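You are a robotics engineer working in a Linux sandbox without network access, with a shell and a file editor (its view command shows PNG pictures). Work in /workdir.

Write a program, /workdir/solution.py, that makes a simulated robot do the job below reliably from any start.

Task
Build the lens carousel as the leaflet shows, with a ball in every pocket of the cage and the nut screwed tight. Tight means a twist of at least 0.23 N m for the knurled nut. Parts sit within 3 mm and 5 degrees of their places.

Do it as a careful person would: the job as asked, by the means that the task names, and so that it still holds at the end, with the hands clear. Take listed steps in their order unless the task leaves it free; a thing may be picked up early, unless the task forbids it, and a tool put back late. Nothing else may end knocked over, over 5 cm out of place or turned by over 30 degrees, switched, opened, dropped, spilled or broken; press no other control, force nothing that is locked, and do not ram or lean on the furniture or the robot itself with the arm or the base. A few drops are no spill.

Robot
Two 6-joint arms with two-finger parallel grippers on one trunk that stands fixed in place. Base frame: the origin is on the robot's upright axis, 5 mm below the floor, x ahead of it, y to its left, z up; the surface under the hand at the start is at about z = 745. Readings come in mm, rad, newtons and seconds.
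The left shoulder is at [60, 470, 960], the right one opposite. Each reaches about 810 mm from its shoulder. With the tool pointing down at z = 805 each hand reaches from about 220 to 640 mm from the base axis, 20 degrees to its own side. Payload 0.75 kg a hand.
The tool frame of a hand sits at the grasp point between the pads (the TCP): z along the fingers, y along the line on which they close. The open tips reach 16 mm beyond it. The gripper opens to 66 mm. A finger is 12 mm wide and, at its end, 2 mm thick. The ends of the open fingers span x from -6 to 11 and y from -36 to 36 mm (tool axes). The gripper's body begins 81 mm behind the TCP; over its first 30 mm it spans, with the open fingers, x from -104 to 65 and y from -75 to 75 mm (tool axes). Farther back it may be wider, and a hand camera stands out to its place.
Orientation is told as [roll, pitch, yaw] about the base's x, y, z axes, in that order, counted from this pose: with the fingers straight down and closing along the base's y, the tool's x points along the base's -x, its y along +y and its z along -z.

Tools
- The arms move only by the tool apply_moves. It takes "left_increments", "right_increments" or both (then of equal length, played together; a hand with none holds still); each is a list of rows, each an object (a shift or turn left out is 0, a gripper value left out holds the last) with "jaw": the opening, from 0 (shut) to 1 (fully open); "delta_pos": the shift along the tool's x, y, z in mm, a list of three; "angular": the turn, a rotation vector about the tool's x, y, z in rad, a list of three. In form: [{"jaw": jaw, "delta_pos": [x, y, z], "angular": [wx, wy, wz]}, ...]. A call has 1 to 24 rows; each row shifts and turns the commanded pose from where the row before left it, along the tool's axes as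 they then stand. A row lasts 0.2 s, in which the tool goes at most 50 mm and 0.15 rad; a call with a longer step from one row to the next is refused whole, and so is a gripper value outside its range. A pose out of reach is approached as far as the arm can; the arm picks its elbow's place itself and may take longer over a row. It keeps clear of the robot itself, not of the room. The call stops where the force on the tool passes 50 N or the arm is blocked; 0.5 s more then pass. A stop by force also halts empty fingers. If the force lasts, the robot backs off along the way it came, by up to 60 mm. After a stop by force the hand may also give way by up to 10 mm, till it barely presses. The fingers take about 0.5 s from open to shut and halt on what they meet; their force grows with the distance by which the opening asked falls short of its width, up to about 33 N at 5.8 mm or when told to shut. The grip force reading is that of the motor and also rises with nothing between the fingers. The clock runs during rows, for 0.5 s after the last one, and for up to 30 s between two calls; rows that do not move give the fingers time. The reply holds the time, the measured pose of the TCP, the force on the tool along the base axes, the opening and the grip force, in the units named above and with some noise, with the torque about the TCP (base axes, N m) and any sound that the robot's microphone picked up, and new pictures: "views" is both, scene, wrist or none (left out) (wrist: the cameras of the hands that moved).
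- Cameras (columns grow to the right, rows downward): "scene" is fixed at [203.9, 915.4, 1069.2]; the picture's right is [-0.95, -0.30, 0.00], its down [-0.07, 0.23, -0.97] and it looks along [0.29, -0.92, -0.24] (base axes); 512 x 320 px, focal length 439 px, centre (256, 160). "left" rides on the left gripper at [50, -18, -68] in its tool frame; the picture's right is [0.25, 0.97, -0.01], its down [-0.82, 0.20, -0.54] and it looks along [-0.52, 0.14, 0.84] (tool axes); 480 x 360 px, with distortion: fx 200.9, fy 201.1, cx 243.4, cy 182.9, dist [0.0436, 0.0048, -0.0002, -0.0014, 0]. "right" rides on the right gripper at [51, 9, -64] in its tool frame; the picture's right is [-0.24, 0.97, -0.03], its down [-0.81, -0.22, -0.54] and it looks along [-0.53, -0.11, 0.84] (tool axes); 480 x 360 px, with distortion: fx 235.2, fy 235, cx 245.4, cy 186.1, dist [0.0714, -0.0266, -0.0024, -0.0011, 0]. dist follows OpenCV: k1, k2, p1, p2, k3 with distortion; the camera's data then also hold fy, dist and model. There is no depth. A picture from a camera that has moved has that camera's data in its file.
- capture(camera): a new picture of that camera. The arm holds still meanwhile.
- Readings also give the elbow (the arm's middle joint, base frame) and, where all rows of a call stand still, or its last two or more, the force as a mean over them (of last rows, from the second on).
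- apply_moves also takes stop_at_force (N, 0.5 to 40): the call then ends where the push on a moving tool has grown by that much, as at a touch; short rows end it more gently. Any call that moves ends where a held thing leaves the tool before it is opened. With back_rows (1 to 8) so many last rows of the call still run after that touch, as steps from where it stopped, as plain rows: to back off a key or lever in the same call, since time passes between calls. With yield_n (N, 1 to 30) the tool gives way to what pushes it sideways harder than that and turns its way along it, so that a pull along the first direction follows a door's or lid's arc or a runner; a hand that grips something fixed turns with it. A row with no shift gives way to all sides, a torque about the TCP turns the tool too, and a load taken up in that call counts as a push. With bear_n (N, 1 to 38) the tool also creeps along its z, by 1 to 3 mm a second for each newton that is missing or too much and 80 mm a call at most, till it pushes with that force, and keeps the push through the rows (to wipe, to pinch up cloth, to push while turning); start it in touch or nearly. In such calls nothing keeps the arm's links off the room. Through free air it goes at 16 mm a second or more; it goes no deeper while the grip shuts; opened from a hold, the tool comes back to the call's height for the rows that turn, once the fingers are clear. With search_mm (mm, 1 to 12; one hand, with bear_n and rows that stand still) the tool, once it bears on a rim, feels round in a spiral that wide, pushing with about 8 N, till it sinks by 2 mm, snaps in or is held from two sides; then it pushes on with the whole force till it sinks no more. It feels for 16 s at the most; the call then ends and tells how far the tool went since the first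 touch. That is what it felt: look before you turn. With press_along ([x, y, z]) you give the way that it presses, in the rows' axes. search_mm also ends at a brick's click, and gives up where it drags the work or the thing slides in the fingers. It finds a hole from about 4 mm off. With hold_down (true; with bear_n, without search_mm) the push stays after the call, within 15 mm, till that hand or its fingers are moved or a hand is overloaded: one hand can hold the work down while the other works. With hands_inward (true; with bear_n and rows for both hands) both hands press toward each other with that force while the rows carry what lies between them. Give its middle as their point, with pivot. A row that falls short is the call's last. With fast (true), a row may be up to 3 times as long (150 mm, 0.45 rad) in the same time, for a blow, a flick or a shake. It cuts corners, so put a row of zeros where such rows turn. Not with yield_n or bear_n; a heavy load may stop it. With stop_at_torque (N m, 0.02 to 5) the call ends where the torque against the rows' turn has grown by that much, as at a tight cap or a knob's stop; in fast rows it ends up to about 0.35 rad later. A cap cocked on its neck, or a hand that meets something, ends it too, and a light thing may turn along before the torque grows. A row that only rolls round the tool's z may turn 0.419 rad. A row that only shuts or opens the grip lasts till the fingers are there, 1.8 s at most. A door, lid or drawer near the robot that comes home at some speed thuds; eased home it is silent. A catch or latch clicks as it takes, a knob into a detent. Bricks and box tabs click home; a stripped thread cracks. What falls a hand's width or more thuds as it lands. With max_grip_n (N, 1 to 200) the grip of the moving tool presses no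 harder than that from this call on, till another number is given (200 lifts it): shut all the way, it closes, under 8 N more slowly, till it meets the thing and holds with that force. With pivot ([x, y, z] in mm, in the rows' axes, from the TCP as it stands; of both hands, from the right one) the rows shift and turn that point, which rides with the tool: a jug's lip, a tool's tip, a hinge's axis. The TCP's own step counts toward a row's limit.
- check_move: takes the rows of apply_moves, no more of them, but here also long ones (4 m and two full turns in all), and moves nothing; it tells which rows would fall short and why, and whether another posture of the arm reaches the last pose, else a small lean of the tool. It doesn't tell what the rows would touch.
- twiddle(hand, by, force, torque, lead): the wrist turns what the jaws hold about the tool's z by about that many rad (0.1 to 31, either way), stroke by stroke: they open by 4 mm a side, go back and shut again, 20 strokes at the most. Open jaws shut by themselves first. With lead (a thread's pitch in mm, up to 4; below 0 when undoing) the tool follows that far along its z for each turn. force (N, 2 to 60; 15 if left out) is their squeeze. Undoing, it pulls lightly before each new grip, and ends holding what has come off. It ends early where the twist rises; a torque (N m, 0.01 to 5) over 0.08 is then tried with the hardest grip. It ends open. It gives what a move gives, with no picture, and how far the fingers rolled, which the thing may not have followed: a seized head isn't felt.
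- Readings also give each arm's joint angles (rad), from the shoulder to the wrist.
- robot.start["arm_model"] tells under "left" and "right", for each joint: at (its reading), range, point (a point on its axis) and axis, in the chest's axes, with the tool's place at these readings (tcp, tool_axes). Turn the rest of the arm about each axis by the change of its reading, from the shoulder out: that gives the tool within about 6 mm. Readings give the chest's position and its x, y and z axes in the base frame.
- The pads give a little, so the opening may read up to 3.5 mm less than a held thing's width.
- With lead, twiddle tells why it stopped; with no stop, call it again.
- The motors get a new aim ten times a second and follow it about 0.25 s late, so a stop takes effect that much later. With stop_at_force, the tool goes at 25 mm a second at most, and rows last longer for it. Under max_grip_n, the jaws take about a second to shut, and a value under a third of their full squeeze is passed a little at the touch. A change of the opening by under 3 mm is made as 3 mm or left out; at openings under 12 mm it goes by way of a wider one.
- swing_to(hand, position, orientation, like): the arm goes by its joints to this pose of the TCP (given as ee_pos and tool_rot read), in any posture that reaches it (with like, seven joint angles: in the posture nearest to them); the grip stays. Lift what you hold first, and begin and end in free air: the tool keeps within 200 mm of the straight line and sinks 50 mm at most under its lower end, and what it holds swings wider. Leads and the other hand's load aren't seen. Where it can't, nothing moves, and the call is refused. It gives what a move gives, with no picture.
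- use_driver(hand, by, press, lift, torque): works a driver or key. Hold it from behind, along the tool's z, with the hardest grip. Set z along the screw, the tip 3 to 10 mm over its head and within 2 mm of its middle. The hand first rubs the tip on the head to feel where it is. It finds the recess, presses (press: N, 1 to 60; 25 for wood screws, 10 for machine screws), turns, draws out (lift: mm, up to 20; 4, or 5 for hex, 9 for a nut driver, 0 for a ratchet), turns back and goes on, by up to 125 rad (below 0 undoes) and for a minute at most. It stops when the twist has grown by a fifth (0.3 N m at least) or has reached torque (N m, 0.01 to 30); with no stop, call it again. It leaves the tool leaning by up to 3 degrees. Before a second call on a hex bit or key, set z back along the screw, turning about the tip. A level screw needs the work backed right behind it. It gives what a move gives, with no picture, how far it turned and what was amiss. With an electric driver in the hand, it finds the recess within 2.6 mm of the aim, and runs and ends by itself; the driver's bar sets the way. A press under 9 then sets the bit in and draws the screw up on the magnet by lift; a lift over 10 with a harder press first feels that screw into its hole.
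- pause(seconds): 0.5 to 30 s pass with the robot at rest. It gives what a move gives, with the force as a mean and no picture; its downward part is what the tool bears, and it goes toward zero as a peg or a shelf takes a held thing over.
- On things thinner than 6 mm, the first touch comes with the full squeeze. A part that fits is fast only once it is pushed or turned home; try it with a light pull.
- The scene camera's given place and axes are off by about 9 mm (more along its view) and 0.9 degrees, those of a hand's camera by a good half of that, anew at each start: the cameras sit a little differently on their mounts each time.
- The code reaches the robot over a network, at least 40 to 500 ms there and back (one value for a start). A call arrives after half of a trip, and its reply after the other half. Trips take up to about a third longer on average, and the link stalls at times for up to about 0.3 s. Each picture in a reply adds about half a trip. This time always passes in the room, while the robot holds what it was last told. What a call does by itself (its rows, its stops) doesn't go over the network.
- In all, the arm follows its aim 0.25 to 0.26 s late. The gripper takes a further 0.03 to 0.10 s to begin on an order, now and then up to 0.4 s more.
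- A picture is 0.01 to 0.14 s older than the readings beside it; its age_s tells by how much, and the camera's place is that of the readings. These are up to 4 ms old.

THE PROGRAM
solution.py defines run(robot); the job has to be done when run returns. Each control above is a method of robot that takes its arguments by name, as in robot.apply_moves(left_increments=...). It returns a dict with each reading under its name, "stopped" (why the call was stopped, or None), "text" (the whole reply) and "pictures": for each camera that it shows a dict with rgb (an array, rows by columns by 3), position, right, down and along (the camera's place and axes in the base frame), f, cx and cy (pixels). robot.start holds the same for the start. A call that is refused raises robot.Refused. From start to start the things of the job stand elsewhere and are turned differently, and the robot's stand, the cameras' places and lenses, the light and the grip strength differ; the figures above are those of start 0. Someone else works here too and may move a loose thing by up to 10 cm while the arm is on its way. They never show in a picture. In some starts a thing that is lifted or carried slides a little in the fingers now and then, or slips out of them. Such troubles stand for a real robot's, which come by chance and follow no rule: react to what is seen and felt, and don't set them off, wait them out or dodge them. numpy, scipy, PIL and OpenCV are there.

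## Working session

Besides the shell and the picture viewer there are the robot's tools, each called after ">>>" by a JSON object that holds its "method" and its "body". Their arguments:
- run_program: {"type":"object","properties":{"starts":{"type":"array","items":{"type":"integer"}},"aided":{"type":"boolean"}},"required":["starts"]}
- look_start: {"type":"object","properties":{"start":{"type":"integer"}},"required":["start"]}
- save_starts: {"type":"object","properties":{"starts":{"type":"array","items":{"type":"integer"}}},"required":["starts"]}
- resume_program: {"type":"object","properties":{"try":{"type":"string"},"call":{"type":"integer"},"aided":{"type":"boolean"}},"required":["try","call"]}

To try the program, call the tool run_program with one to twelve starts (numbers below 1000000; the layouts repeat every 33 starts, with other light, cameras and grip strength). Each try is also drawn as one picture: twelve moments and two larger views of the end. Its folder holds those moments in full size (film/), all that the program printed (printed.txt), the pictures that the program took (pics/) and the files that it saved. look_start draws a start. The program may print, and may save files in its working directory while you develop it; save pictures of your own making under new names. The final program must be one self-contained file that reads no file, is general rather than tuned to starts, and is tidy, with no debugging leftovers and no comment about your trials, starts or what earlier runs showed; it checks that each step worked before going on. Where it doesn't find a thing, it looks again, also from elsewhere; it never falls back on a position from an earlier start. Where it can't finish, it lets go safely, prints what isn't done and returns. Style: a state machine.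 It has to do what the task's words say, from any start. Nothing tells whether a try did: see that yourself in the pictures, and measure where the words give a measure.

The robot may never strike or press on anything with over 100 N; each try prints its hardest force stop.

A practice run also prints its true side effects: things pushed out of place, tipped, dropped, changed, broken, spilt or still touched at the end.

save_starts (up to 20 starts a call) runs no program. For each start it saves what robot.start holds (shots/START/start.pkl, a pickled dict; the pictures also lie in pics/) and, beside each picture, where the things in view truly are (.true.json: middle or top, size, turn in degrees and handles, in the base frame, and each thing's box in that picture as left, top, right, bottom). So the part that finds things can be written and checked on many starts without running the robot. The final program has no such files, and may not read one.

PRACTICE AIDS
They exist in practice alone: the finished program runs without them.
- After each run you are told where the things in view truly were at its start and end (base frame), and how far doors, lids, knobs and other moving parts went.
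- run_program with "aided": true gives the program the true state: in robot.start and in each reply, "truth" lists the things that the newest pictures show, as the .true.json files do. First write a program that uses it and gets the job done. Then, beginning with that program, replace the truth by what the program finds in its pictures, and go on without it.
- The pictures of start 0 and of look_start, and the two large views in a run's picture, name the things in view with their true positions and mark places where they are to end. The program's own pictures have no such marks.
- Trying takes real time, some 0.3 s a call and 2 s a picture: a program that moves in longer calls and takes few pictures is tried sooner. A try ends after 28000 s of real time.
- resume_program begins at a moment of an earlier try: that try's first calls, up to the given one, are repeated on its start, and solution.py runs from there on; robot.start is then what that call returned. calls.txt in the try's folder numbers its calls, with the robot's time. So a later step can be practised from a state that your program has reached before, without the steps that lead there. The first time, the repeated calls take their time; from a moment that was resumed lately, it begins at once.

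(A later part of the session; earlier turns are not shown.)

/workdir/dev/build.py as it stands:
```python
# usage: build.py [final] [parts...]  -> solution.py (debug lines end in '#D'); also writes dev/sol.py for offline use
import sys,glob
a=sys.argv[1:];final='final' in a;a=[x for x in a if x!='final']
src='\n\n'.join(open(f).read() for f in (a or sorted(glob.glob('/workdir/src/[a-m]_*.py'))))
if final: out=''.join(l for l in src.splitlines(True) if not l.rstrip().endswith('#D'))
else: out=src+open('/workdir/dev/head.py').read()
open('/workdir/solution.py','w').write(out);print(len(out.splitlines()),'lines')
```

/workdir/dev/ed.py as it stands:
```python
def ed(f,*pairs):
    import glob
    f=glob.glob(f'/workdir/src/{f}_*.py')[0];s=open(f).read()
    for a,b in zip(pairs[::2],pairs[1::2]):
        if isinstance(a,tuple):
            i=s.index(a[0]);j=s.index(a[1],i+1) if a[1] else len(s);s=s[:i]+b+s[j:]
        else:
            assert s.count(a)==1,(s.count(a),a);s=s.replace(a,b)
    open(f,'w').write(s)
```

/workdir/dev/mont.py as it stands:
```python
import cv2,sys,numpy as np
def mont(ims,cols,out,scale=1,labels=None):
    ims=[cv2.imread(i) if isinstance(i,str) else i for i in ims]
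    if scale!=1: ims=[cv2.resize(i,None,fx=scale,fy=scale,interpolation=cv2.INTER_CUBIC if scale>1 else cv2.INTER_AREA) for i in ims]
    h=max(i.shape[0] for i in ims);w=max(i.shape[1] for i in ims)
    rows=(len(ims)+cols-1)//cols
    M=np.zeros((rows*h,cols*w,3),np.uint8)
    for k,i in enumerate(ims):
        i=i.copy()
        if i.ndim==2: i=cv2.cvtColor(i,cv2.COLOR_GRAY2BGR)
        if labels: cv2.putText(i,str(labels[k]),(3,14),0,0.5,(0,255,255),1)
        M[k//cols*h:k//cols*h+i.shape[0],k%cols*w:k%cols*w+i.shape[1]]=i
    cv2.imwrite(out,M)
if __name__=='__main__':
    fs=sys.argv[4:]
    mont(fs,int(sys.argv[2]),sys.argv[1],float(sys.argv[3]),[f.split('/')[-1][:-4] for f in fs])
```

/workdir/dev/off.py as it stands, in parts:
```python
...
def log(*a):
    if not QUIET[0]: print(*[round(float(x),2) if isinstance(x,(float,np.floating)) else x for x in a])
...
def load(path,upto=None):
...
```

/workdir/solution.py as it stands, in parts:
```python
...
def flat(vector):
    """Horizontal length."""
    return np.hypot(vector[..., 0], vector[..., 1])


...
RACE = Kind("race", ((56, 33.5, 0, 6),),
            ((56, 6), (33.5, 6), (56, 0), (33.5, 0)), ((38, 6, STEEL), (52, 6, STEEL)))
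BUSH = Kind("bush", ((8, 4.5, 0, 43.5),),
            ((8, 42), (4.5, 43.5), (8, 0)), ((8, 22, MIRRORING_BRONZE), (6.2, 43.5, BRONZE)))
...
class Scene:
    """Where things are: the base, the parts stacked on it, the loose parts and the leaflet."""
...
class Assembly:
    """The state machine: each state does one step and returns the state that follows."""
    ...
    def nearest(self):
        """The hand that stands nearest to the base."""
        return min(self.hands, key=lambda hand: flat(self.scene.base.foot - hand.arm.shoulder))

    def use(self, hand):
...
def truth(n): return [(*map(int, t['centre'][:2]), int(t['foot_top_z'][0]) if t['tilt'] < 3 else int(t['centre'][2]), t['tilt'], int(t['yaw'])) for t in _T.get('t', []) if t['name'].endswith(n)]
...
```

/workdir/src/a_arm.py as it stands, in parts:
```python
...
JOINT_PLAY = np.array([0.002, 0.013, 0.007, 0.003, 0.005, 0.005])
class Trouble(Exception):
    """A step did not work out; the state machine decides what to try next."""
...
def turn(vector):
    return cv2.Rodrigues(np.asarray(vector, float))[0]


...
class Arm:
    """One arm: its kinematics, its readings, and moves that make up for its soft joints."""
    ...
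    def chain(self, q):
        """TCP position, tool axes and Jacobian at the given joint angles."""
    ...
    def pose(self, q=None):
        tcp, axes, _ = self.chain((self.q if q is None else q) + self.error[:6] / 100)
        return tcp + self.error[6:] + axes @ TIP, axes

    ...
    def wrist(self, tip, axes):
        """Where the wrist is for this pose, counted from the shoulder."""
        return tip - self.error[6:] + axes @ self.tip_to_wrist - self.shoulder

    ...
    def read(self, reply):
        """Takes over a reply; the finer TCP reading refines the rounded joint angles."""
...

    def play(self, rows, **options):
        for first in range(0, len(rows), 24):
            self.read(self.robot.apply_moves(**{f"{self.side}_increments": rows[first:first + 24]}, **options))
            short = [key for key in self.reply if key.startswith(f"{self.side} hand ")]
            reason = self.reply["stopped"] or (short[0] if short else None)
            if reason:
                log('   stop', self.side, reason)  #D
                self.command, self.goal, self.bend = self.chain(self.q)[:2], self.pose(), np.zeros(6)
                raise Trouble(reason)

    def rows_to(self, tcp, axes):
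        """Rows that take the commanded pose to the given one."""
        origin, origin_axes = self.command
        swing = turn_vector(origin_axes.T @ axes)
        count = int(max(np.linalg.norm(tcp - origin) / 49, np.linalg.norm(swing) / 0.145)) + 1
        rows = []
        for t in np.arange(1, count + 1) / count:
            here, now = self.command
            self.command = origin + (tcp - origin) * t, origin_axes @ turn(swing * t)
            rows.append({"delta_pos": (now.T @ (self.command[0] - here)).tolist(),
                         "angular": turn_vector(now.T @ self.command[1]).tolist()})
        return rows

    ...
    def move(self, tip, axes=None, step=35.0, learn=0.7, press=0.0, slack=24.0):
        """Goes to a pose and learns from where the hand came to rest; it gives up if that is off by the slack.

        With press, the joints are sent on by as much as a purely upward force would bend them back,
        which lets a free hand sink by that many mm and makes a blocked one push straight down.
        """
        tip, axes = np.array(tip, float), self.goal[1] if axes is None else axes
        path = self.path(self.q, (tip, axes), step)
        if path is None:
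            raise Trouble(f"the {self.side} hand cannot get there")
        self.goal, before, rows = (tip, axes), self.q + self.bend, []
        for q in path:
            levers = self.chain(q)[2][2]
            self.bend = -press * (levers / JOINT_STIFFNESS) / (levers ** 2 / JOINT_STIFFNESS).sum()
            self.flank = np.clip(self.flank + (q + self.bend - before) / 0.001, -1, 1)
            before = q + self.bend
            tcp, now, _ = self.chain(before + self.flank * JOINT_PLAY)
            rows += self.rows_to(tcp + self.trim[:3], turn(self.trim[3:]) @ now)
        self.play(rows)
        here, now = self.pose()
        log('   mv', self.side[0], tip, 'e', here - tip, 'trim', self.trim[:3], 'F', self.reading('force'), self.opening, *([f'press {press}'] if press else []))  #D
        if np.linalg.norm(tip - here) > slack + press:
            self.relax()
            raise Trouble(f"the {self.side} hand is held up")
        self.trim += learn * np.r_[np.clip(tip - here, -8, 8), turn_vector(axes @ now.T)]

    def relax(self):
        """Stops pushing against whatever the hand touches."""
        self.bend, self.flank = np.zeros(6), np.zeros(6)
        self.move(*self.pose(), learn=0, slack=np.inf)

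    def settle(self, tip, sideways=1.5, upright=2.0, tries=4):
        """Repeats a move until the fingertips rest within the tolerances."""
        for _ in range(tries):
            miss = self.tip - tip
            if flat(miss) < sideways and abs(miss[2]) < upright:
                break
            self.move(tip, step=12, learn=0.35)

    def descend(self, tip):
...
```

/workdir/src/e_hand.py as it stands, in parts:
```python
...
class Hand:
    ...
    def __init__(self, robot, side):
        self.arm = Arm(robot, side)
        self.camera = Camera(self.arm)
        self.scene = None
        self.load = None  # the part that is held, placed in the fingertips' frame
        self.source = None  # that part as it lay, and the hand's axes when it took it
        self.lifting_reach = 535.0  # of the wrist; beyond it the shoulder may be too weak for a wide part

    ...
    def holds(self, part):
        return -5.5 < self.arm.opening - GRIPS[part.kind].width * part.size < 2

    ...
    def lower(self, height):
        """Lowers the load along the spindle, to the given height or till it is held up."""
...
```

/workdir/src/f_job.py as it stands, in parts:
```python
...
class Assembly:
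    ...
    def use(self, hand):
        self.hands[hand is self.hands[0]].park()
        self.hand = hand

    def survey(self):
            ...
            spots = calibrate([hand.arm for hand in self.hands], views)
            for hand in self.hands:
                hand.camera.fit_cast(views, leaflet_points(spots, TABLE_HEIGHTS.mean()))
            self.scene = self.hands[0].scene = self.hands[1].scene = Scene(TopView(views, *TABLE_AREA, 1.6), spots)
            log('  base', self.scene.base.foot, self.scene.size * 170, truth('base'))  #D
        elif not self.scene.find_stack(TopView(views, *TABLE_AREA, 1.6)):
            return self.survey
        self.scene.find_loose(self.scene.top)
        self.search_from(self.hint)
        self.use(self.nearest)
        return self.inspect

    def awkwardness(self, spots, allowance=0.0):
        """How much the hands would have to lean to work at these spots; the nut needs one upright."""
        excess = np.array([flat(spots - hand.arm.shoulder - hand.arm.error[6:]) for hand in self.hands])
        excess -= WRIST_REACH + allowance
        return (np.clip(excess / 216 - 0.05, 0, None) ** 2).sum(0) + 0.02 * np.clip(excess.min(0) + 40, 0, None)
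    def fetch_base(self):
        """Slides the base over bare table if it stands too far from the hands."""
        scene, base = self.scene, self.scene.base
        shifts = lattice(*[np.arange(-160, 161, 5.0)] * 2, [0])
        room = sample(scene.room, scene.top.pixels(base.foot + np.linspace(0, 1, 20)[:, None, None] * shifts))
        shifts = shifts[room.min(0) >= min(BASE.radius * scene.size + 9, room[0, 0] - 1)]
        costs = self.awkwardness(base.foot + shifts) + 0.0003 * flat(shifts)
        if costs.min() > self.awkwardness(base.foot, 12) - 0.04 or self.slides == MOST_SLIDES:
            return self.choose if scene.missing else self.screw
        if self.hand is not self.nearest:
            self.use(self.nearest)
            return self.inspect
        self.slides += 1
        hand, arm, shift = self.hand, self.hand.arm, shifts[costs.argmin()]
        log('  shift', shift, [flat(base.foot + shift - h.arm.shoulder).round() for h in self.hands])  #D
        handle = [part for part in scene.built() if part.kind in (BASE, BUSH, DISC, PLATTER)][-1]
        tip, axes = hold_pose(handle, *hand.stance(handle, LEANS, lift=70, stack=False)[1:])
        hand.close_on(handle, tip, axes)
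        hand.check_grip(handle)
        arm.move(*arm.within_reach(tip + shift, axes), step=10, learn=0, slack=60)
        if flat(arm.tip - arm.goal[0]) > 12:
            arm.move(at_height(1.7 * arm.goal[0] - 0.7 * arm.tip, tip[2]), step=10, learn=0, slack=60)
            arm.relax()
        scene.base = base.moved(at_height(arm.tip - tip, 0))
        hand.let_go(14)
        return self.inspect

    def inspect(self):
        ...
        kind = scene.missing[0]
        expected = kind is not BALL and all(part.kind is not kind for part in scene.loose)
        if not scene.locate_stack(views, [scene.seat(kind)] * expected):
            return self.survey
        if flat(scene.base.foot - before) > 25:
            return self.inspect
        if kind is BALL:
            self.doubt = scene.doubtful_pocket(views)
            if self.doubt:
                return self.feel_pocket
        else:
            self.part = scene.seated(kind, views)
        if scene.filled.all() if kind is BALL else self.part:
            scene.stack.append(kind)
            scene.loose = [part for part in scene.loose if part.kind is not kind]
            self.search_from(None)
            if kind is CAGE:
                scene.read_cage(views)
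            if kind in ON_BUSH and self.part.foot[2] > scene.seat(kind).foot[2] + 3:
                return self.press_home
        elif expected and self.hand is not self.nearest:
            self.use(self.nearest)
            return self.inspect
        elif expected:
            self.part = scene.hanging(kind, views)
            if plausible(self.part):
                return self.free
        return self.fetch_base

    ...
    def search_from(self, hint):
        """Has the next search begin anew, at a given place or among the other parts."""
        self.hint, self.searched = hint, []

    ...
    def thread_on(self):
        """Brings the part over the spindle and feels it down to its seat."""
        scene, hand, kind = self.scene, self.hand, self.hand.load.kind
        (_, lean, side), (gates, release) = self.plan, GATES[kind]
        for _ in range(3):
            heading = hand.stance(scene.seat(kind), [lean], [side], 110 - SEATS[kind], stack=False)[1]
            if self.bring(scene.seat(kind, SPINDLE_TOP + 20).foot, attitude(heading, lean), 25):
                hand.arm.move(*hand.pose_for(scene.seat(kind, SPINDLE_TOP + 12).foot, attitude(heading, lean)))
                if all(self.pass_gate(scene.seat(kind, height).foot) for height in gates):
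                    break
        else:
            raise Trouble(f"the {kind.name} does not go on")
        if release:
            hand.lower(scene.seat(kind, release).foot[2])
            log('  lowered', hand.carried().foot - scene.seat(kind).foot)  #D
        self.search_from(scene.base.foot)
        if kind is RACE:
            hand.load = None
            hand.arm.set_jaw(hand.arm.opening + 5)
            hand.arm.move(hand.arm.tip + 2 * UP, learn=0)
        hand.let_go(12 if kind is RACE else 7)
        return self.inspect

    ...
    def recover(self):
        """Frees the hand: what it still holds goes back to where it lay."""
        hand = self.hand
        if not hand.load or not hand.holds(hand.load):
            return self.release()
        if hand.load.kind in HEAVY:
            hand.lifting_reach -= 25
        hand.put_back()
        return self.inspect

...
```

```bash
cd /workdir && cat dev/lg.py | head -12; python dev/lg.py 031_start74 184 256 a | cut -c1-165 | head -110
```

```text
# lg.py RUN a b [all] : log lines between the states that begin at calls a..b
import sys
on=False
for l in open(f'/workdir/runs/{sys.argv[1]}/log.txt'):
    if l.startswith('=='): on=int(sys.argv[2])<=int(l.split()[-1])<=int(sys.argv[3])
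    if on and (len(sys.argv)>4 or not l.startswith('   mv')) and not l.startswith(('   pic','== fetch','== choose','  costs')): print(' '.join(l.split())[:170])
== press_home right ball 260.7 184
mv r [267.1 195.3 797.2] e [-1.3 2.4 6.7] trim [-2. 1.5 8.6] F [0.4, 0.8, 0.9] 60.7
mv r [267.1 195.3 797.2] e [-1.1 -1.5 -1.4] trim [-1.1 -0.1 3.9] F [1.0, 0.5, 0.4] 60.7
mv r [267.1 195.3 775.2] e [-1.2 0.1 2.5] trim [-0.7 0.4 4.4] F [-2.9, -7.0, 5.9] 60.7 press 6
mv r [265.8 195.4 847.1] e [-1.1 -1.8 -5.8] trim [-0.7 0.4 4.4] F [0.8, 0.5, -1.8] 60.7
== inspect right ball 267.5 189
mv r [219.5 134.5 853.2] e [-1.2 1.2 5.5] trim [0. 1.7 8.4] F [-2.5, -8.1, 0.8] 65.8
mv r [274.5 117.2 853.2] e [ 6.7 -1.9 1.7] trim [0.9 0.9 4.6] F [1.0, 0.7, 1.9] 65.8
stack [267.5 191. 747.2] moved [ 0. -0.2 0.1] 0.73 [(267, 192, 750, 0, -87)]
pockets 53 28 61 18 9 15 20 25 12
== feel_pocket right ball 272.7 194
mv r [310.9 200.3 829. ] e [-1.5 -0.2 -2.2] trim [-3.7 2.2 3.4] F [-0.5, -1.7, 0.6] 24.6
mv r [310.9 200.3 805. ] e [-0.8 1. 2.3] trim [-2.7 2.4 5. ] F [0.7, 0.8, 2.0] 24.6
mv r [310.9 200.3 793. ] e [-1.1 0.1 -0.1] trim [-2.2 1.7 3.4] F [-0.4, -1.1, 1.3] 24.6
mv r [310.9 200.3 778.5] e [ 0.4 -0.5 -0.3] trim [-1.8 1.6 3.4] F [-2.2, -5.6, 2.2] 24.6
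grip ball -15.58 e [0.2 1. 0.9]
mv r [311.1 201.3 847.2] e [-1.4 -1.6 -8.2] trim [-2. 1.8 3.4] F [0.2, 1.2, -2.3] 9.9
== inspect right ball 282.6 202
mv r [309.7 199.7 847.2] e [ 1.5 -0.3 -1.6] trim [-1. 2.9 9. ] F [5.3, 9.2, -1.4] 9.9
mv r [274.6 117.1 853.4] e [-3.9 2.9 3. ] trim [-2. 3.1 10.1] F [0.5, 0.6, -1.4] 66.0
mv r [219.5 134.3 853.4] e [-3.8 2.6 2.6] trim [0.7 1.1 8.1] F [3.3, 8.3, -0.2] 66.0
stack [267.6 191. 747.4] moved [ 0.1 -0. 0.2] 0.72 [(267, 192, 750, 0, -87)]
pockets 56 23 91 24 10 17 35 24 20
== feel_pocket right ball 288.9 208
mv r [244.5 89.9 801.5] e [ 5.5 -0.9 7.1] trim [ 3.3 -0.8 6.2] F [-0.2, -2.5, 1.0] 24.2
!! TROUBLE the right hand cannot get there
== recover right ball 291.8 210
mv r [246.9 82.4 847.4] e [-0.3 -2.2 -5.8] trim [-0.6 -0.1 1.2] F [0.6, 1.0, -2.4] 36.1
== inspect right ball 293.9 212
mv r [274.6 117. 853.5] e [ 0.9 0.2 -2.7] trim [-0.4 1.4 5.3] F [2.6, 7.1, 0.0] 66.0
mv r [219.6 134.3 853.5] e [-4.7 1.3 -0.8] trim [-1. 1.3 7.2] F [1.8, 7.5, -1.0] 66.0
stack [267.7 191. 747.6] moved [0.1 0. 0.2] 0.72 [(267, 192, 750, 0, -87)]
pockets 61 35 61 21 10 16 31 28 10
== feel_pocket right ball 298.5 217
mv r [244.5 89.9 801.7] e [4.6 0.1 6.8] trim [2.3 0.4 7.8] F [-1.6, -7.4, -0.3] 24.2
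!! TROUBLE the right hand cannot get there
== recover right ball 301.4 219
mv r [246. 82.7 847.6] e [ 0.9 0.4 -1.1] trim [-1. 0.3 3. ] F [3.4, 7.2, -0.8] 36.3
== inspect right ball 303.7 221
mv r [274.7 117. 853.7] e [-0.1 -1.6 -3.4] trim [-1.6 0. 3.8] F [1.3, 4.7, -1.2] 66.0
mv r [219.7 134.3 853.7] e [-7. 2.3 -3.1] trim [-1.6 1.2 6.2] F [1.8, 9.7, -0.1] 66.0
stack [267.7 190.9 747.4] moved [ 0. -0. -0.1] 0.71 [(267, 192, 750, 0, -87)]
pockets 64 30 60 22 15 18 58 31 13
== feel_pocket right ball 308.3 226
mv r [244.5 89.9 801.5] e [ 6.7 -1.2 7.8] trim [ 3.3 -0.4 8.3] F [-1.9, -6.5, -0.5] 24.2
!! TROUBLE the right hand cannot get there
== recover right ball 310.9 228
mv r [246.9 82.4 847.4] e [-0.6 -0.4 2. ] trim [-1.3 0.4 2.9] F [-0.2, -1.1, -1.2] 36.1
== inspect right ball 313.3 230
mv r [274.7 117. 853.6] e [ 1. -0.6 0.1] trim [-0.9 0.6 1.5] F [2.0, 5.6, -0.3] 66.0
mv r [219.7 134.3 853.6] e [-8.5 1.7 -3.1] trim [-1.6 1.1 1.4] F [-0.8, -0.4, -2.4] 66.0
stack [267.7 191. 747.4] moved [ 0. 0. -0.] 0.71 [(267, 192, 750, 0, -87)]
pockets 64 44 68 23 12 16 48 30 14
== feel_pocket right ball 317.8 235
mv r [298.6 227.7 853.5] e [ 5.8 -3.1 -4.8] trim [ 4. -0.1 3.6] F [-2.3, -6.6, 0.6] 24.2
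mv r [298.6 227.7 805.5] e [-1. 2.6 4.7] trim [-0.1 2.1 7. ] F [0.9, 1.9, 0.5] 24.2
mv r [298.6 227.7 793.5] e [-0.2 5.1 15.6] trim [0.6 0.3 3.7] F [-2.1, -3.0, 10.2] 24.4
mv r [298.6 227.7 793.5] e [-0.2 5.1 15.5] trim [ 0.7 -1.5 0.9] F [-1.5, 1.6, 7.4] 24.2
mv r [298.6 227.7 793.5] e [-0.2 5.1 15.2] trim [ 0.7 -3.3 -1.9] F [1.9, 10.1, 10.7] 24.2
mv r [298.6 227.7 793.5] e [-0.7 3.8 15. ] trim [ 0.8 -5. -4.7] F [-1.7, 0.3, 9.7] 24.2
!! TROUBLE the right hand cannot get there
== recover right ball 326.3 242
extra {'right hand out of reach, approached as far as the arm can': 'row 1 (row 1: the arm is stretched; short by 0.0 mm and 0.07 rad)'}
stop right right hand out of reach, approached as far as the arm can
!! TROUBLE right hand out of reach, approached as far as the arm can
== release right ball 328.1 243
mv r [297.4 232. 847.4] e [ -4. -17.1 -45. ] trim [ 1.1 -6.4 -7.5] F [2.4, 9.0, -3.7] 48.4
mv r [293.4 215. 802.4] e [-0.3 -1.5 -2.2] trim [ 1.1 -6.4 -7.5] F [2.1, 6.5, 13.4] 48.4
!! TROUBLE the right hand is held up
== recover right ball 331.2 246
extra {'right hand out of reach, approached as far as the arm can': "row 1 (row 1: the arm can't take that pose from this posture; short by 0.0 mm and 0.07 rad)"}
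stop right right hand out of reach, approached as far as the arm can
!! TROUBLE right hand out of reach, approached as far as the arm can
== release right ball 332.6 247
mv r [293.3 213.4 847.4] e [ 2. -21.1 -44.7] trim [ 1.1 -6.4 -7.5] F [2.4, 6.0, -2.8] 66.0
mv r [295.3 192.4 802.7] e [ -1.8 -9.7 -17.2] trim [ 1.1 -6.4 -7.5] F [0.0, 1.3, 11.4] 66.0
!! TROUBLE the right hand is held up
== recover right ball 335.8 250
mv r [293.5 182.7 847.4] e [ 3.4 -22.2 -43.1] trim [ 1.1 -6.4 -7.5] F [3.7, 4.2, -2.3] 66.0
mv r [296.9 160.5 804.3] e [ 4.7 -13.9 -25.9] trim [ 1.1 -6.4 -7.5] F [0.7, 1.2, 4.9] 66.0
!! TROUBLE the right hand is held up
== release right ball 339.4 253
mv r [302. 145.8 847.4] e [ 2.7 -18.8 -42.4] trim [ 1.1 -6.4 -7.5] F [1.4, 4.3, -3.1] 66.0
mv r [304.6 127. 805. ] e [ 6.4 -17.6 -30.7] trim [ 1.1 -6.4 -7.5] F [0.2, 0.1, 1.0] 66.0
!! TROUBLE the right hand is held up
== recover right ball 342.7 256
mv r [311.2 109. 847.4] e [ 2.3 -21.2 -44.3] trim [ 1.1 -6.4 -7.5] F [1.6, 0.9, -2.5] 66.0
mv r [313.5 87.8 803.1] e [ 4.7 -18.8 -33.8] trim [ 1.1 -6.4 -7.5] F [-0.3, -0.2, 1.4] 66.0
!! TROUBLE the right hand is held up
```

```bash
cd /workdir && python dev/lg.py 031_start81 66 100 a | cut -c1-165 | tail -42
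```

```text
== thread_on right race 165.4 76
mv r [476.8 -67.7 815.1] e [ 0.1 0.6 -2.6] trim [3.5 2.8 9.6] F [2.9, 1.3, -5.4] 21.4
mv r [292.8 85.6 839.6] e [ 1.4 -2.5 3.4] trim [ 3.4 2.4 11.4] F [-3.5, -5.4, -2.7] 21.4
load race [ 4.9 0.6 -2.2] at [ 8.8 -44.6 -0.5] tilt 1.67 score 0.3 [339.3 81. 841.1] [(343, 86, 835, 13, 121)]
stack [337.3 88.7 732.3] moved [-0.7 -0. -0. ] 0.8 [(341, 91, 732, 0, -56)]
mv r [292. 90.9 831.2] e [2.3 0.5 2.1] trim [2.4 4.1 9. ] F [-1.4, -2.7, -1.3] 21.4
mv r [292. 90.9 761.9] e [0.8 1. 3.2] trim [0.8 3.8 7.5] F [0.2, -1.5, 2.6] 21.4
mv r [292. 90.9 761.9] e [1. 1.2 3.1] trim [0.5 3.4 6.4] F [-0.4, -1.3, 2.7] 21.4
mv r [292. 90.9 761.9] e [1.8 1.1 2.2] trim [0.2 3. 5.3] F [-1.2, -0.5, 3.2] 21.4
mv r [292. 90.9 761.9] e [2. 1.3 2.3] trim [-0.5 2.6 4.6] F [0.4, -1.6, 3.3] 21.4
mv r [292. 90.9 750.9] e [ 2.9 3.7 12. ] trim [-1.2 2.2 3.7] F [-1.1, -5.8, 12.5] 21.4
mv r [292. 90.9 756.9] e [2.6 2.9 5.9] trim [-1.2 2.2 3.7] F [0.4, 2.8, 11.4] 21.4 press 11.341473387712012
mv r [291.3 90.6 756.9] e [3.1 3.1 5.7] trim [-1.7 1.6 3.7] F [3.5, 8.6, 11.7] 21.4 press 11.341473387712012
mv r [292.4 89.8 756.9] e [1.6 3.2 5.7] trim [-2.3 1. 3.7] F [2.9, 5.5, 13.4] 21.4 press 11.341473387712012
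mv r [293.4 90.9 756.9] e [0.4 1.9 5.6] trim [-2.6 0.3 3.7] F [-0.2, -0.5, 10.5] 21.4 press 11.341473387712012
mv r [292. 90.9 756.9] e [1.9 2. 5.6] trim [-2.7 -0.1 3.7] F [2.0, 4.1, 10.0] 21.4 press 11.341473387712012
extra {'right hand out of reach, approached as far as the arm can': "row 1 (row 1: the arm can't take that pose from this posture; short by 0.0 mm and 0.052 rad)"}
stop right right hand out of reach, approached as far as the arm can
!! TROUBLE right hand out of reach, approached as far as the arm can
== recover right race 189.7 91
mv r [294.5 92.5 832.3] e [-10.6 -13.1 -22.2] trim [-2.7 -0.1 3.7] F [0.5, 0.5, -2.6] 38.2
mv r [283.9 79.4 810.1] e [-11.1 -11.9 -24.9] trim [-2.7 -0.1 3.7] F [1.7, 4.7, -1.9] 38.2
!! TROUBLE the right hand is held up
== release right race 194.1 94
mv r [271.3 66.4 832.3] e [-10. -11.2 -20.9] trim [-2.7 -0.1 3.7] F [1.8, 4.1, -1.8] 50.3
mv r [261.3 55.2 811.4] e [ -8.9 -10.3 -20.1] trim [-2.7 -0.1 3.7] F [1.3, 2.8, -0.4] 50.3
!! TROUBLE the right hand is held up
== recover right race 198.5 97
mv r [252.3 44.6 832.3] e [ -9.2 -7.3 -17.1] trim [-2.7 -0.1 3.7] F [1.7, 4.6, -1.4] 62.4
== inspect right race 201.6 99
mv r [291.8 62.6 844.1] e [ -2.9 -6.2 -14.1] trim [2.9 5. 9.3] F [-3.4, -6.3, -0.1] 65.9
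mv r [343.7 36.6 844.1] e [ 1.6 -4.9 -7.5] trim [ 4.9 9.3 14.9] F [-3.8, -5.9, -0.2] 65.9
stack [337.2 87.5 733.7] moved [-0.1 -1.2 1.4] 0.71 [(341, 91, 732, 0, -56)]
seat? race [1.3 1.9 4.4] 2.5 0.69 1.0 [(342, 94, 757, 4, 121)]
mv r [ 280. -500. 963.7] e [-6.2 3.2 -1.9] trim [ 3.8 12.8 20.2] F [2.2, -0.6, 0.5] 65.9
```

```bash
cd /workdir && cat > tmp/t1.py <<'E'
exec(open('/workdir/dev/off.py').read())
np.set_printoptions(precision=3)
for run,cs in (('031_start81',(79,84,88,89,90,91)),('031_start74',(209,236,241,242,245,246))):
    L=pickle.load(open(f'/workdir/runs/{run}/log.pkl','rb'));a=Arm(types.SimpleNamespace(start=L[0][2]),'right')
    print(a.limits.T,a.lengths,a.tip_to_wrist)
    for c in cs:
        n,k,o=L[c];a.read(o);print(c,a.q,np.linalg.norm(a.wrist(*a.pose())).round(1),str(k)[:150],[v for kk,v in o.items() if kk.startswith('right hand')])
    print(L[cs[-2] if run.endswith('81') else 242][2].keys())
E
python tmp/t1.py; grep -a -l "out of reach" runs/02*/log.txt runs/030*/log.txt; grep -a -c "cannot get there\|held up" runs/02[4-9]*/log.txt runs/030*/log.txt | grep -v ":0"
```

```text
[[-3.054 -1.815  0.035 -3.054 -1.833 -3.054]
 [ 3.054  1.222  3.107  3.054  2.199  3.054]] [305.866 300.085] [  -2.141    0.066 -215.731]
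79 [ 1.102  0.812  1.04   0.258  0.974 -0.73 ] 552.7 {'right_increments': [{'delta_pos': [-3.9391408468635203, -0.6610770405411811, 12.6163728346688], 'angular': [0.0003664669766575134, -0.02969411191642 []
84 [ 1.098  0.926  1.073  0.306  0.824 -0.78 ] 548.6 {'right_increments': [{'delta_pos': [-0.28036850173037137, -0.45436731065204866, 3.017609467369872], 'angular': [0.0038235342828654593, -0.00550760541 []
88 [ 1.1    0.92   1.085  0.301  0.82  -0.794] 547.0 {'right_increments': [{'delta_pos': [-6.38506349127743, -3.6108586888859753, -4.956309457642116], 'angular': [0.011914307992356746, -0.018067521655094 []
89 [ 1.1    0.921  1.084  0.3    0.82  -0.794] 547.1 {'right_increments': [{'delta_pos': [-0.2939012853548841, 2.297344922796538, 0.17286288726905025], 'angular': [-0.0004919431266454839, 0.0001371578393 []
90 [ 1.1    0.92   1.086  0.302  0.811 -0.798] 546.8 {'right_increments': [{'jaw': 0.39999999999999997}]} ["row 1 (row 1: the arm can't take that pose from this posture; short by 0.0 mm and 0.052 rad)"]
91 [ 1.1    0.92   1.087  0.297  0.817 -0.795] 546.8 {'right_increments': [{'jaw': 0.5772727272727273}]} []
dict_keys(['stopped', 'time', 'left_ee_pos', 'left_tool_rot', 'left_force', 'left_mean force', 'left_ft_torque', 'left_grip_width', 'left_finger_force', 'left_joint angles', 'left_elbow', 'right_ee_pos', 'right_tool_rot', 'right_force', 'right_mean force', 'right_ft_torque', 'right_grip_width', 'right_finger_force', 'right_joint angles', 'right_elbow', 'right hand out of reach, approached as far as the arm can', "right joints allow a turn about the tool's z of", 'chest position', 'chest axes', 'truth', 'pictures'])
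[[-3.054 -1.815  0.035 -3.054 -1.833 -3.054]
 [ 3.054  1.222  3.107  3.054  2.199  3.054]] [305.794 300.067] [  -2.09     0.03  -215.734]
209 [ 1.255  1.062  0.602 -0.009  1.437  0.001] 593.4 {'right_increments': [{'delta_pos': [15.484190337438308, -11.940883178059917, 19.29138424002435], 'angular': [0.0031661240239525775, 0.070357013930158 []
236 [ 1.192  1.082  0.634  0.279  0.653 -0.374] 591.4 {'right_increments': [{'delta_pos': [-10.98679955443428, -6.37086566749143, 23.565384124120964], 'angular': [-0.04572269470722112, -0.0629808652884448 []
241 [ 1.202  1.141  0.672  0.347  0.527 -0.43 ] 588.8 {'right_increments': [{'delta_pos': [-4.327631234715328, -0.1683924413625138, -3.0468850017132882], 'angular': [0.0016420993159240171, -0.005525038221 []
242 [ 1.203  1.141  0.672  0.356  0.527 -0.439] 588.8 {'right_increments': [{'jaw': 0.5484848484848486}]} ['row 1 (row 1: the arm is stretched; short by 0.0 mm and 0.07 rad)']
245 [ 1.19   1.054  0.885  0.517  0.42  -0.623] 570.3 {'right_increments': [{'delta_pos': [27.33515926172191, 1.2350199566731899, 12.52278142580685], 'angular': [-0.008836681450021783, 0.02422321754137936 []
246 [ 1.189  1.054  0.885  0.517  0.421 -0.628] 570.3 {'right_increments': [{'jaw': 0.9151515151515152}]} ["row 1 (row 1: the arm can't take that pose from this posture; short by 0.0 mm and 0.07 rad)"]
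dict_keys(['stopped', 'time', 'left_ee_pos', 'left_tool_rot', 'left_force', 'left_mean force', 'left_ft_torque', 'left_grip_width', 'left_finger_force', 'left_joint angles', 'left_elbow', 'right_ee_pos', 'right_tool_rot', 'right_force', 'right_mean force', 'right_ft_torque', 'right_grip_width', 'right_finger_force', 'right_joint angles', 'right_elbow', 'right hand out of reach, approached as far as the arm can', "right joints allow a turn about the tool's z of", 'chest position', 'chest axes', 'truth', 'pictures'])
runs/020_start37/log.txt
runs/020_start44/log.txt
runs/020_start45/log.txt
runs/021_start41/log.txt
runs/022_start41/log.txt
runs/022_start47/log.txt
runs/024_start65/log.txt
runs/024_start68/log.txt:1
runs/027_start65/log.txt:1
runs/028_start74/log.txt:1
```

```bash
cd /workdir && grep -a -h "extra" runs/02*/log.txt runs/03*/log.txt | cut -c1-230 | sort | uniq | head -30; grep -a -h "   stop " runs/02*/log.txt runs/03*/log.txt | sed -E 's/[0-9.]+/N/g; s/(left|right)//g' | sort | uniq -c | sort -rn | cut -c1-260; grep -a -B4 -A3 "cannot get there\|held up" runs/028_start74/log.txt runs/027_start65/log.txt -h | cut -c1-150
```

```text
   extra {'left hand out of reach, approached as far as the arm can': "row 1 (row 1: the arm would meet the robot's body; short by 14.0 mm and 0.017 rad)"}
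   extra {'left hand out of reach, approached as far as the arm can': "row 1 (row 1: the arm would meet the robot's body; short by 16.0 mm and 0.017 rad)"}
   extra {'left hand out of reach, approached as far as the arm can': "row 1 (row 1: the arm would meet the robot's body; short by 18.0 mm and 0.0 rad)"}
   extra {'left hand out of reach, approached as far as the arm can': "row 1 (row 1: the arm would meet the robot's body; short by 23.0 mm and 0.017 rad)"}
   extra {'left hand out of reach, approached as far as the arm can': "row 1 (row 1: the arm would meet the robot's body; short by 27.0 mm and 0.017 rad)"}
   extra {'left hand out of reach, approached as far as the arm can': "row 1 (row 1: the arm would meet the robot's body; short by 32.0 mm and 0.035 rad)"}
   extra {'left hand out of reach, approached as far as the arm can': "row 1 (row 1: the arm would meet the robot's body; short by 6.0 mm and 0.017 rad)"}
   extra {'left hand out of reach, approached as far as the arm can': "row 1 (row 1: the arm would meet the robot's body; short by 8.0 mm and 0.017 rad)"}
   extra {'left hand out of reach, approached as far as the arm can': "row 2 (row 2: the arm would meet the robot's body; short by 12.0 mm and 0.0 rad)"}
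   extra {'left hand out of reach, approached as far as the arm can': 'row 1 (row 1: joint 6 at its end (1 is at the shoulder); short by 1.0 mm and 0.175 rad)', 'stops so far': '1, the hardest at 84 N'}
   extra {'left hand out of reach, approached as far as the arm can': 'row 1 (row 1: joint 6 at its end (1 is at the shoulder); short by 1.0 mm and 0.314 rad)'}
   extra {'left hand out of reach, approached as far as the arm can': 'row 1 (row 1: joint 6 at its end (1 is at the shoulder); short by 2.0 mm and 0.14 rad)'}
   extra {'right hand out of reach, approached as far as the arm can': "row 1 (row 1: the arm can't take that pose from this posture; short by 0.0 mm and 0.052 rad)"}
   extra {'right hand out of reach, approached as far as the arm can': "row 1 (row 1: the arm can't take that pose from this posture; short by 0.0 mm and 0.07 rad)"}
   extra {'right hand out of reach, approached as far as the arm can': "row 1 (row 1: the arm would meet the robot's body; short by 10.0 mm and 0.017 rad)"}
   extra {'right hand out of reach, approached as far as the arm can': "row 1 (row 1: the arm would meet the robot's body; short by 11.0 mm and 0.0 rad)"}
   extra {'right hand out of reach, approached as far as the arm can': "row 1 (row 1: the arm would meet the robot's body; short by 3.0 mm and 0.0 rad)"}
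   extra {'right hand out of reach, approached as far as the arm can': "row 1 (row 1: the arm would meet the robot's body; short by 5.0 mm and 0.0 rad)"}
   extra {'right hand out of reach, approached as far as the arm can': "row 1 (row 1: the arm would meet the robot's body; short by 6.0 mm and 0.0 rad)"}
   extra {'right hand out of reach, approached as far as the arm can': "row 13 (row 13: the arm would meet the robot's body; short by 2.0 mm and 0.07 rad)"}
   extra {'right hand out of reach, approached as far as the arm can': "row 2 (row 2: the arm would meet the robot's body; short by 22.0 mm and 0.0 rad)"}
   extra {'right hand out of reach, approached as far as the arm can': "row 2 (row 2: the arm would meet the robot's body; short by 23.0 mm and 0.0 rad)"}
   extra {'right hand out of reach, approached as far as the arm can': "row 2 (row 2: the arm would meet the robot's body; short by 24.0 mm and 0.0 rad)"}
   extra {'right hand out of reach, approached as far as the arm can': "row 2 (row 2: the arm would meet the robot's body; short by 7.0 mm and 0.0 rad)"}
   extra {'right hand out of reach, approached as far as the arm can': 'row 1 (row 1: the arm is stretched; short by 0.0 mm and 0.07 rad)'}
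   extra {'right hand out of reach, approached as far as the arm can': 'row 1 (row 1: the arm is stretched; short by 4.0 mm and 0.0 rad)'}
   extra {'stops so far': '1, the hardest at 84 N'}
   extra {'stops so far': 10}
   extra {'stops so far': 11}
   extra {'stops so far': 12}
     63    stop  stopped in row N ( hand): the torque grew by the amount asked; the commanded pose is now the measured one
     33    stop  stopped in row N ( hand): the held thing  the tool; the commanded pose is now the measured one
     28    stop   hand out of reach, approached as far as the arm can
     14    stop  stopped in row N ( hand): the arm was blocked; the commanded pose is now the measured one
      3    stop  stopped in row N ( hand): the force on the tool passed its limit at N N (the readings are from after the stop); the commanded pose is now the measured one
   mv l [ 396.5 -146.9  773. ] e [ 1.7  1.6 -0.5] trim [-0.8 -4.3 14.2] F [0.5, -0.4, 2.1] 39.8
   mv l [ 396.5 -146.9  773. ] e [ 0.1  1.8 -1.2] trim [-1.4 -4.8 14.4] F [-3.8, 6.4, 1.2] 39.8
   mv l [ 396.5 -146.9  773. ] e [-1.   1.1 -1.4] trim [-1.4 -5.4 14.8] F [-1.3, 3.3, 0.2] 39.8
   mv l [ 396.5 -146.9  762.6] e [ 0.2 -1.1  3.6] trim [-1.1 -5.8 15.3] F [-0.8, 2.6, 1.8] 39.8
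!! TROUBLE the left hand cannot get there 
== recover left washer 637.4 501
   mv l [ 395.6 -145.9  849.2] e [-0.  -0.3 -6.2] trim [-1.2 -5.4 15.3] F [1.5, -1.1, -1.6] 51.9
== inspect left washer 640.2 503
--
   mv r [433.1  66.7 834.7] e [-3.3 -1.3 -8.1] trim [-0.1 -1.1 -1.4] F [-5.9, -6.4, -0.2] 28.7
  load nut [ 0.1  0.3 -0.2] at [-6.8  0.2  3.3] tilt 0.6 score 0.78 [431.3  62.5 820.8] [(430, 64, 828, 4, -11)]
  stack [436.1  65.  732.6] moved [ 0.3 -0.  -0.1] 0.71 [(435, 65, 732, 0, -107)]
   mv r [434.9  68.4 826.9] e [-0.4 -0.3 -1.9] trim [ 2.2 -0.1  4.2] F [-4.3, -5.5, 1.3] 28.7
!! TROUBLE the right hand cannot get there 
== recover right nut 828.5 634
   mv r [430.9  64.6 841.2] e [ 0.8 -0.5 -4.9] trim [2.5 0.1 5.5] F [7.3, 5.9, -1.8] 28.7
   mv r [ 222.5 -346.9  841.2] e [1.4 1.1 7.4] trim [2.  0.4 8.9] F [3.1, 1.7, -1.1] 28.7
```

```bash
cd /workdir && grep -a -h -B7 "held up" runs/031_start77/log.txt runs/031_start105/log.txt | cut -c1-150;  grep -a -h -B7 "TROUBLE right hand out" runs/031_start105/log.txt | cut -c1-170; python dev/lg.py 031_start105 39 70 a | grep -A14 "^shift" | cut -c1-130 | head -36;  python dev/lg.py 031_start85 39 70 a | grep -A14 "^shift" | cut -c1-130 | head -20
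```

```text
   mv r [ 543.  -137.3  787.8] e [2.5 0.1 7.2] trim [0.8 1.2 6.9] F [-0.4, -0.1, 2.8] 42.6
   mv r [ 543.  -137.3  775.8] e [ 9.1 -2.3 17. ] trim [-0.9  1.1  1.9] F [-3.6, -6.1, 14.8] 42.0
   mv r [ 543.  -137.3  775.8] e [10.1 -1.6 16.7] trim [-3.7  1.9 -0.9] F [1.5, -1.0, 16.5] 42.0
   mv r [ 543.  -137.3  775.8] e [ 9.2 -1.  16.6] trim [-6.5  2.5 -3.7] F [3.7, -0.8, 16.6] 42.2
   mv r [ 543.  -137.3  775.8] e [ 9.1 -1.1 16.5] trim [-9.3  2.8 -6.5] F [0.4, -2.8, 17.5] 42.2
   mv r [ 543.  -137.3  763.7] e [10.2 -0.8 27.1] trim [-12.1   3.2  -9.3] F [-2.1, -6.8, 26.7] 42.0
   mv r [ 553.3 -138.1  790.8] e [-1.2 -1.8  0.8] trim [-12.1   3.2  -9.3] F [0.6, -1.4, 9.6] 42.6
!! TROUBLE the right hand is held up 
--
   mv r [ 551.4 -105.8  792.5] e [0.3 0.4 6.3] trim [0.4 0.8 7. ] F [0.7, 0.3, 1.6] 24.6
   mv r [ 551.4 -105.8  772.5] e [ 9.4  2.5 19.3] trim [0.1 0.6 2.6] F [-3.7, -5.8, 14.9] 24.6
   mv r [ 551.4 -105.8  772.5] e [ 8.4  2.3 18.9] trim [-2.7 -0.3 -0.2] F [3.3, 0.5, 13.0] 24.6
   mv r [ 551.4 -105.8  772.5] e [ 8.2  1.9 18.9] trim [-5.5 -1.1 -3. ] F [4.0, 1.2, 15.4] 24.6
   mv r [ 551.4 -105.8  772.5] e [ 6.7  1.5 19. ] trim [-8.3 -1.8 -5.8] F [3.3, -0.4, 17.9] 24.6
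   mv r [ 551.4 -105.8  762.5] e [ 7.7  1.4 28.6] trim [-10.6  -2.3  -8.6] F [0.5, -2.0, 23.6] 24.6 press 2
   mv r [ 559.1 -104.3  791.1] e [-3.  -1.   0.7] trim [-10.6  -2.3  -8.6] F [3.5, 2.0, 5.8] 24.6
!! TROUBLE the right hand is held up 
--
!! TROUBLE the right hand cannot get there 
== recover right cage 516.5 287
   mv r [327.3 133.9 841.6] e [ 0.  -1.5 -3.4] trim [-0.3  0.6  9. ] F [0.7, 0.8, -3.1] 25.3
   mv r [ 540.8 -244.5  841.6] e [-1.8  5.2  2.5] trim [-0.4  1.7 11.3] F [4.6, 2.8, -2.7] 25.1
   mv r [ 540.8 -244.5  777.2] e [ 3.1  0.5 13.9] trim [ 0.9 -1.9  9.6] F [-1.6, -0.2, 10.1] 25.1
   mv r [ 540.8 -244.5  757.2] e [13.5 -0.1 25.4] trim [-1.3 -2.3  4. ] F [-1.8, -3.5, 21.6] 24.4
   mv r [ 554.3 -244.6  782.6] e [ 0.3 -0.5 -0.1] trim [-1.3 -2.3  4. ] F [2.8, 1.9, 2.6] 24.4
!! TROUBLE the right hand is held up 
  search [ 661.9 -243.5  740.3] [([588.0, -243.0, 746.0], 0.88)] [(587, -232, 755, 16, -16)]
== choose right cage 582.7 317
  costs [0.29000000000000004, inf]
== sight_base right cage 582.7 317
   mv r [330.7  67.7 836.1] e [ 1.6 10.5 21.9] trim [ 2.   3.1 12.2] F [-0.6, -1.0, 0.5] 66.0
   extra {'right hand out of reach, approached as far as the arm can': 'row 1 (row 1: the arm is stretched; short by 4.0 mm and 0.0 rad)'}
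   stop right right hand out of reach, approached as far as the arm can
!! TROUBLE right hand out of reach, approached as far as the arm can 
shift [-125. -25. 0.] [652.0, 443.0]
mv l [458.7 146.9 830. ] e [-3.8 -2.7 -1.2] trim [-1.2 -2.3 1.1] F [-4.2, 2.6, 0.2] 29.9
mv l [458.7 146.9 806. ] e [-0.1 0.3 0.6] trim [ 1.4 -0.4 1.9] F [0.9, -0.4, 0.5] 29.9
mv l [458.7 146.9 794. ] e [ 0.6 -0.8 -0.8] trim [ 1.5 -0.6 1.5] F [0.2, -0.9, 1.0] 29.9
mv l [458.7 146.9 764. ] e [ 0.2 -0.7 -0.5] trim [ 1.3 -0.3 1.8] F [0.9, 0.0, 0.8] 29.9
grip base -0.4 e [ 0.2 -0.6 -1. ]
mv l [333.7 121.9 764. ] e [ 0.3 5.8 -6.3] trim [ 1.3 -0. 1.8] F [3.9, -4.2, -7.7] 7.3
mv l [334.9 125.4 831.3] e [-0.6 0.9 -0.8] trim [ 1.3 -0. 1.8] F [-0.2, 0.6, -2.6] 23.1
== inspect left race 126.2 52
mv l [297.4 125.4 840.4] e [ 0.2 -1.5 -0.3] trim [ 1.7 -0.6 2.4] F [2.3, -3.5, -1.7] 65.8
mv l [344.2 162.9 840.4] e [ 0.3 -0.1 1.1] trim [1.5 0.4 2.6] F [1.2, -1.6, -3.0] 65.8
stack [338.8 124.5 731.6] moved [ 4.8 -3.2 0.3] 0.8 [(330, 133, 734, 0, -87)]
seat? race [ 0.8 -0.1 -2.4] 1.17 0.33 0.0 [(494, -42, 750, 0, -95)]
mv l [280. 500. 961.6] e [ 0.7 -2.3 0.9] trim [1.3 0.5 1.8] F [2.2, 0.6, 1.2] 65.8
== sight_base right race 104.9 58
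shift [-135. -5. 0.] [632.0, 453.0]
mv l [461. 108.5 848.3] e [-2.9 -3.6 -1.2] trim [-0.3 -4. 6.4] F [-4.8, 4.9, 0.0] 30.0
mv l [461. 108.5 824.3] e [ 1.3 -1.2 2.7] trim [ 1.8 -1.4 7.2] F [0.2, -0.9, 1.8] 30.0
mv l [461. 108.5 812.3] e [1.2 0.1 0.6] trim [ 0.8 -0.5 5.3] F [1.4, -0.9, 0.9] 30.0
mv l [461. 108.5 782.3] e [0.3 0.6 0.4] trim [ 0.4 -0.6 5.1] F [0.0, -1.9, 1.8] 30.0
grip base -0.25 e [-0.6 0.7 -2.7]
mv l [326. 103.5 782.3] e [ 0.7 3.3 -4.6] trim [ 0.3 -0.8 5.1] F [3.4, -4.4, -6.6] 8.0
mv l [328.2 104.9 847.2] e [0.1 0.5 0.5] trim [ 0.3 -0.8 5.1] F [-0.1, 0.6, -2.2] 23.9
== inspect left race 105.8 52
mv l [334.6 146.7 855.3] e [ 1.4 -1.4 2.1] trim [ 0.2 -1.2 4.8] F [3.7, -4.2, -0.9] 65.7
mv l [286.2 111.2 855.3] e [-1.8 3.3 -4.2] trim [-0.8 -0.2 3.3] F [1.5, -2.4, -0.8] 65.7
stack [327.5 106.4 747.1] moved [ 0.8 -0.4 -0.1] 0.77 [(328, 112, 749, 0, -86)]
seat? race [ 0.2 0.3 -0.9] 0.35 0.34 0.0 [(477, -69, 767, 0, 81)]
mv l [280. 500. 977.1] e [-0.3 -4.3 8.4] trim [ 0.5 -2.6 6.2] F [2.5, -0.1, 0.9] 65.7
== sight_base right race 88.6 58
```

```bash
cd /workdir && cat > tmp/e.py <<'E'
exec(open('/workdir/dev/ed.py').read())
ed('a',('    def play(','    def rows_to('),'''    def play(self, rows, **options):
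        """Sends rows; if they are cut short, it notes where the commanded pose has got to and gives up."""
        for first in range(0, len(rows), 24):
            self.read(self.robot.apply_moves(**{f"{self.side}_increments": rows[first:first + 24]}, **options))
            short = [key for key in self.reply if key.startswith(f"{self.side} hand ")]
            if self.reply["stopped"]:
                log('   stop', self.side, self.reply["stopped"])  #D
                self.command, self.goal, self.bend = self.chain(self.q)[:2], self.pose(), np.zeros(6)
                raise Trouble(self.reply["stopped"])
            if short and "angular" in rows[first]:
                self.command, self.goal = self.command_for(self.q + self.bend), self.pose()
                raise Trouble(short[0])

    def command_for(self, q):
        """The pose to command so that the joints come to rest at these angles."""
        tcp, axes, _ = self.chain(q + self.flank * JOINT_PLAY)
        return tcp + self.trim[:3], turn(self.trim[3:]) @ axes

''','''            tcp, now, _ = self.chain(before + self.flank * JOINT_PLAY)
            rows += self.rows_to(tcp + self.trim[:3], turn(self.trim[3:]) @ now)
''','''            rows += self.rows_to(*self.command_for(before))
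''','''        self.move(*self.pose(), learn=0, slack=np.inf)
''','''        self.move(*self.pose(), slack=np.inf)
''','''            self.move(tip, step=12, learn=0.35)
''','''            self.move(tip, step=12, learn=0.35, slack=14)
''')
ed('e','''        self.source = None  # that part as it lay, and the hand's axes when it took it
''','''        self.source = None  # while it can be put back: that part as it lay, and the hand's axes when it took it
''')
ed('f','''        if release:
            hand.lower(''','''        hand.source = None  # lifting it now might draw the bush out with it
        if release:
            hand.lower(''',
'''        if not hand.load or not hand.holds(hand.load):
''','''        if not (hand.load and hand.source and hand.holds(hand.load)):
''',
'''            if self.doubt:
                return self.feel_pocket
''','''            if self.doubt:
                return self.feel_pocket if self.hand is self.nearest else self.change_hands
''',
'''        elif expected and self.hand is not self.nearest:
            self.use(self.nearest)
            return self.inspect
''','''        elif expected and self.hand is not self.nearest:
            return self.change_hands
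''',
'''        if self.hand is not self.nearest:
            self.use(self.nearest)
            return self.inspect
        self.slides += 1
''','''        if self.hand is not self.nearest:
            return self.change_hands
        self.slides += 1
''',
'''        if self.hand is not self.nearest:
            self.use(self.nearest)
            return self.inspect
        arm = self.hand.arm
''','''        if self.hand is not self.nearest:
            return self.change_hands
        arm = self.hand.arm
''',
'''        self.search_from(self.hint)
        self.use(self.nearest)
        return self.inspect
''','''        self.search_from(self.hint)
        return self.change_hands

    def change_hands(self):
        """Goes on with the hand that is nearest to the base."""
        self.use(self.nearest)
        return self.inspect
''')
E
python tmp/e.py; python dev/build.py final && python dev/lint.py; sed -n '/def inspect/,/def feel_pocket/p' src/f_job.py
```

```text
1888 lines
undefined set()
    def inspect(self):
        """Looks closely at the carousel: where it stands and whether the next part is seated on it."""
        scene, before, views = self.scene, self.scene.base.foot, self.hand.study_stack()
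        if NUT in scene.stack:
            scene.stack.remove(NUT)
        kind = scene.missing[0]
        expected = kind is not BALL and all(part.kind is not kind for part in scene.loose)
        if not scene.locate_stack(views, [scene.seat(kind)] * expected):
            return self.survey
        if flat(scene.base.foot - before) > 25:
            return self.inspect
        if kind is BALL:
            self.doubt = scene.doubtful_pocket(views)
            if self.doubt:
                return self.feel_pocket if self.hand is self.nearest else self.change_hands
        else:
            self.part = scene.seated(kind, views)
        if scene.filled.all() if kind is BALL else self.part:
            scene.stack.append(kind)
            scene.loose = [part for part in scene.loose if part.kind is not kind]
            self.search_from(None)
            if kind is CAGE:
                scene.read_cage(views)
            if kind in ON_BUSH and self.part.foot[2] > scene.seat(kind).foot[2] + 3:
                return self.press_home
        elif expected and self.hand is not self.nearest:
            return self.change_hands
        elif expected:
            self.part = scene.hanging(kind, views)
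            if plausible(self.part):
                return self.free
        return self.fetch_base

    def free(self):
        """Decides what to do about a part that hangs above its seat; at last it is taken off again."""
        kind = self.part.kind
        wedged = kind in ON_BUSH and self.part.foot[2] < self.scene.seat(kind, BUSH_TOP - 4).foot[2]
        if self.nudges < MOST_NUDGES and (wedged or kind is RACE):
            self.nudges += 1
            return self.press_home if wedged else self.nudge
        self.nudges = 0
        self.scene.loose.append(self.part)
        return self.fetch_base

    def press_home(self):
        """Pushes a part that is wedged on the bush down with the open fingertips."""
        hand, seat = self.hand, self.scene.seat(self.part.kind)
        tip, axes = hold_pose(seat, *hand.stance(seat, LEANS, lift=70, stack=False)[1:])
        hand.arm.set_jaw(62 * self.scene.size)
        hand.travel(tip + (self.part.foot[2] - seat.foot[2] + 20) * UP, axes)
        hand.arm.settle(hand.arm.goal[0], 2.5, 4)
        hand.arm.move(tip - 2 * UP, step=6, learn=0, press=6, slack=60)
        hand.rise(100)
        return self.inspect

    def feel_pocket(self):
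```

```bash
cd /workdir && cat > tmp/e.py <<'E'
exec(open('/workdir/dev/ed.py').read())
ed('f','''        """The hand that stands nearest to the base."""
        return min(self.hands, key=lambda hand: flat(self.scene.base.foot - hand.arm.shoulder))
''','''        """The hand that stands nearest to the base; in a close call, the one in use."""
        foot = self.scene.base.foot
        return min(self.hands, key=lambda hand: flat(foot - hand.arm.shoulder) - 15 * (hand is self.hand))
''')
E
python tmp/e.py; python dev/build.py; for s in 105 81; do grep -a -E "^== (thread_on|inspect) \w+ cage|seat\? cage|lowered" runs/029_start$s/log.txt | cut -c1-140 | head -9; done; cat >> solution.py <<'E'

_init = Scene.__init__
def init(self, *a):
    _init(self, *a); self.stack = [RACE, BUSH]
Scene.__init__ = init
_choose = Assembly.choose
def choose(self):
    log('end', truth('cage'), truth('base')); self.troubles = 99
Assembly.choose = choose
E
grep -n "" runs/029_start105/calls.txt | sed -n '1,3p;160,164p' | cut -c1-120
```

```text
1941 lines
  lowered [ 1.   1.2 46.8]
== thread_on right cage 292.9 150
  lowered [-1.  -2.6  7.9]
== inspect right cage 324.5 171
  seat? cage [-1.  -2.2  5.6] 1.5 0.65 1.0 [(365, 135, 767, 5, 33)]
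== inspect left cage 301.6 177
  seat? cage [-2.   1.4 -2.8] 1.04 0.3 1.0 [(365, 135, 767, 5, 33)]
== inspect left cage 592.8 301
  seat? cage [-2.   1.3 -4. ] 0.75 0.34 1.0 [(365, 135, 767, 5, 33)]
  lowered [ 0.7  1.4 44.3]
== thread_on right cage 245.6 125
  lowered [0.8 1.8 6.8]
== inspect right cage 275.6 145
  seat? cage [1.2 0.7 4.4] 3.02 0.67 1.0 [(464, 97, 767, 4, 124)]
  lowered [-0.5  1.1  3.5]
  lowered [0.3 0.3 1.2]
  lowered [-2.3 -2.2  4.1]
1:1 2.6 s apply_moves
2:2 4.6 s apply_moves
3:3 5.8 s apply_moves
160:160 310.4 s apply_moves
161:161 311.5 s apply_moves
162:162 312.9 s apply_moves
163:163 314.2 s apply_moves
164:164 315.6 s apply_moves
```

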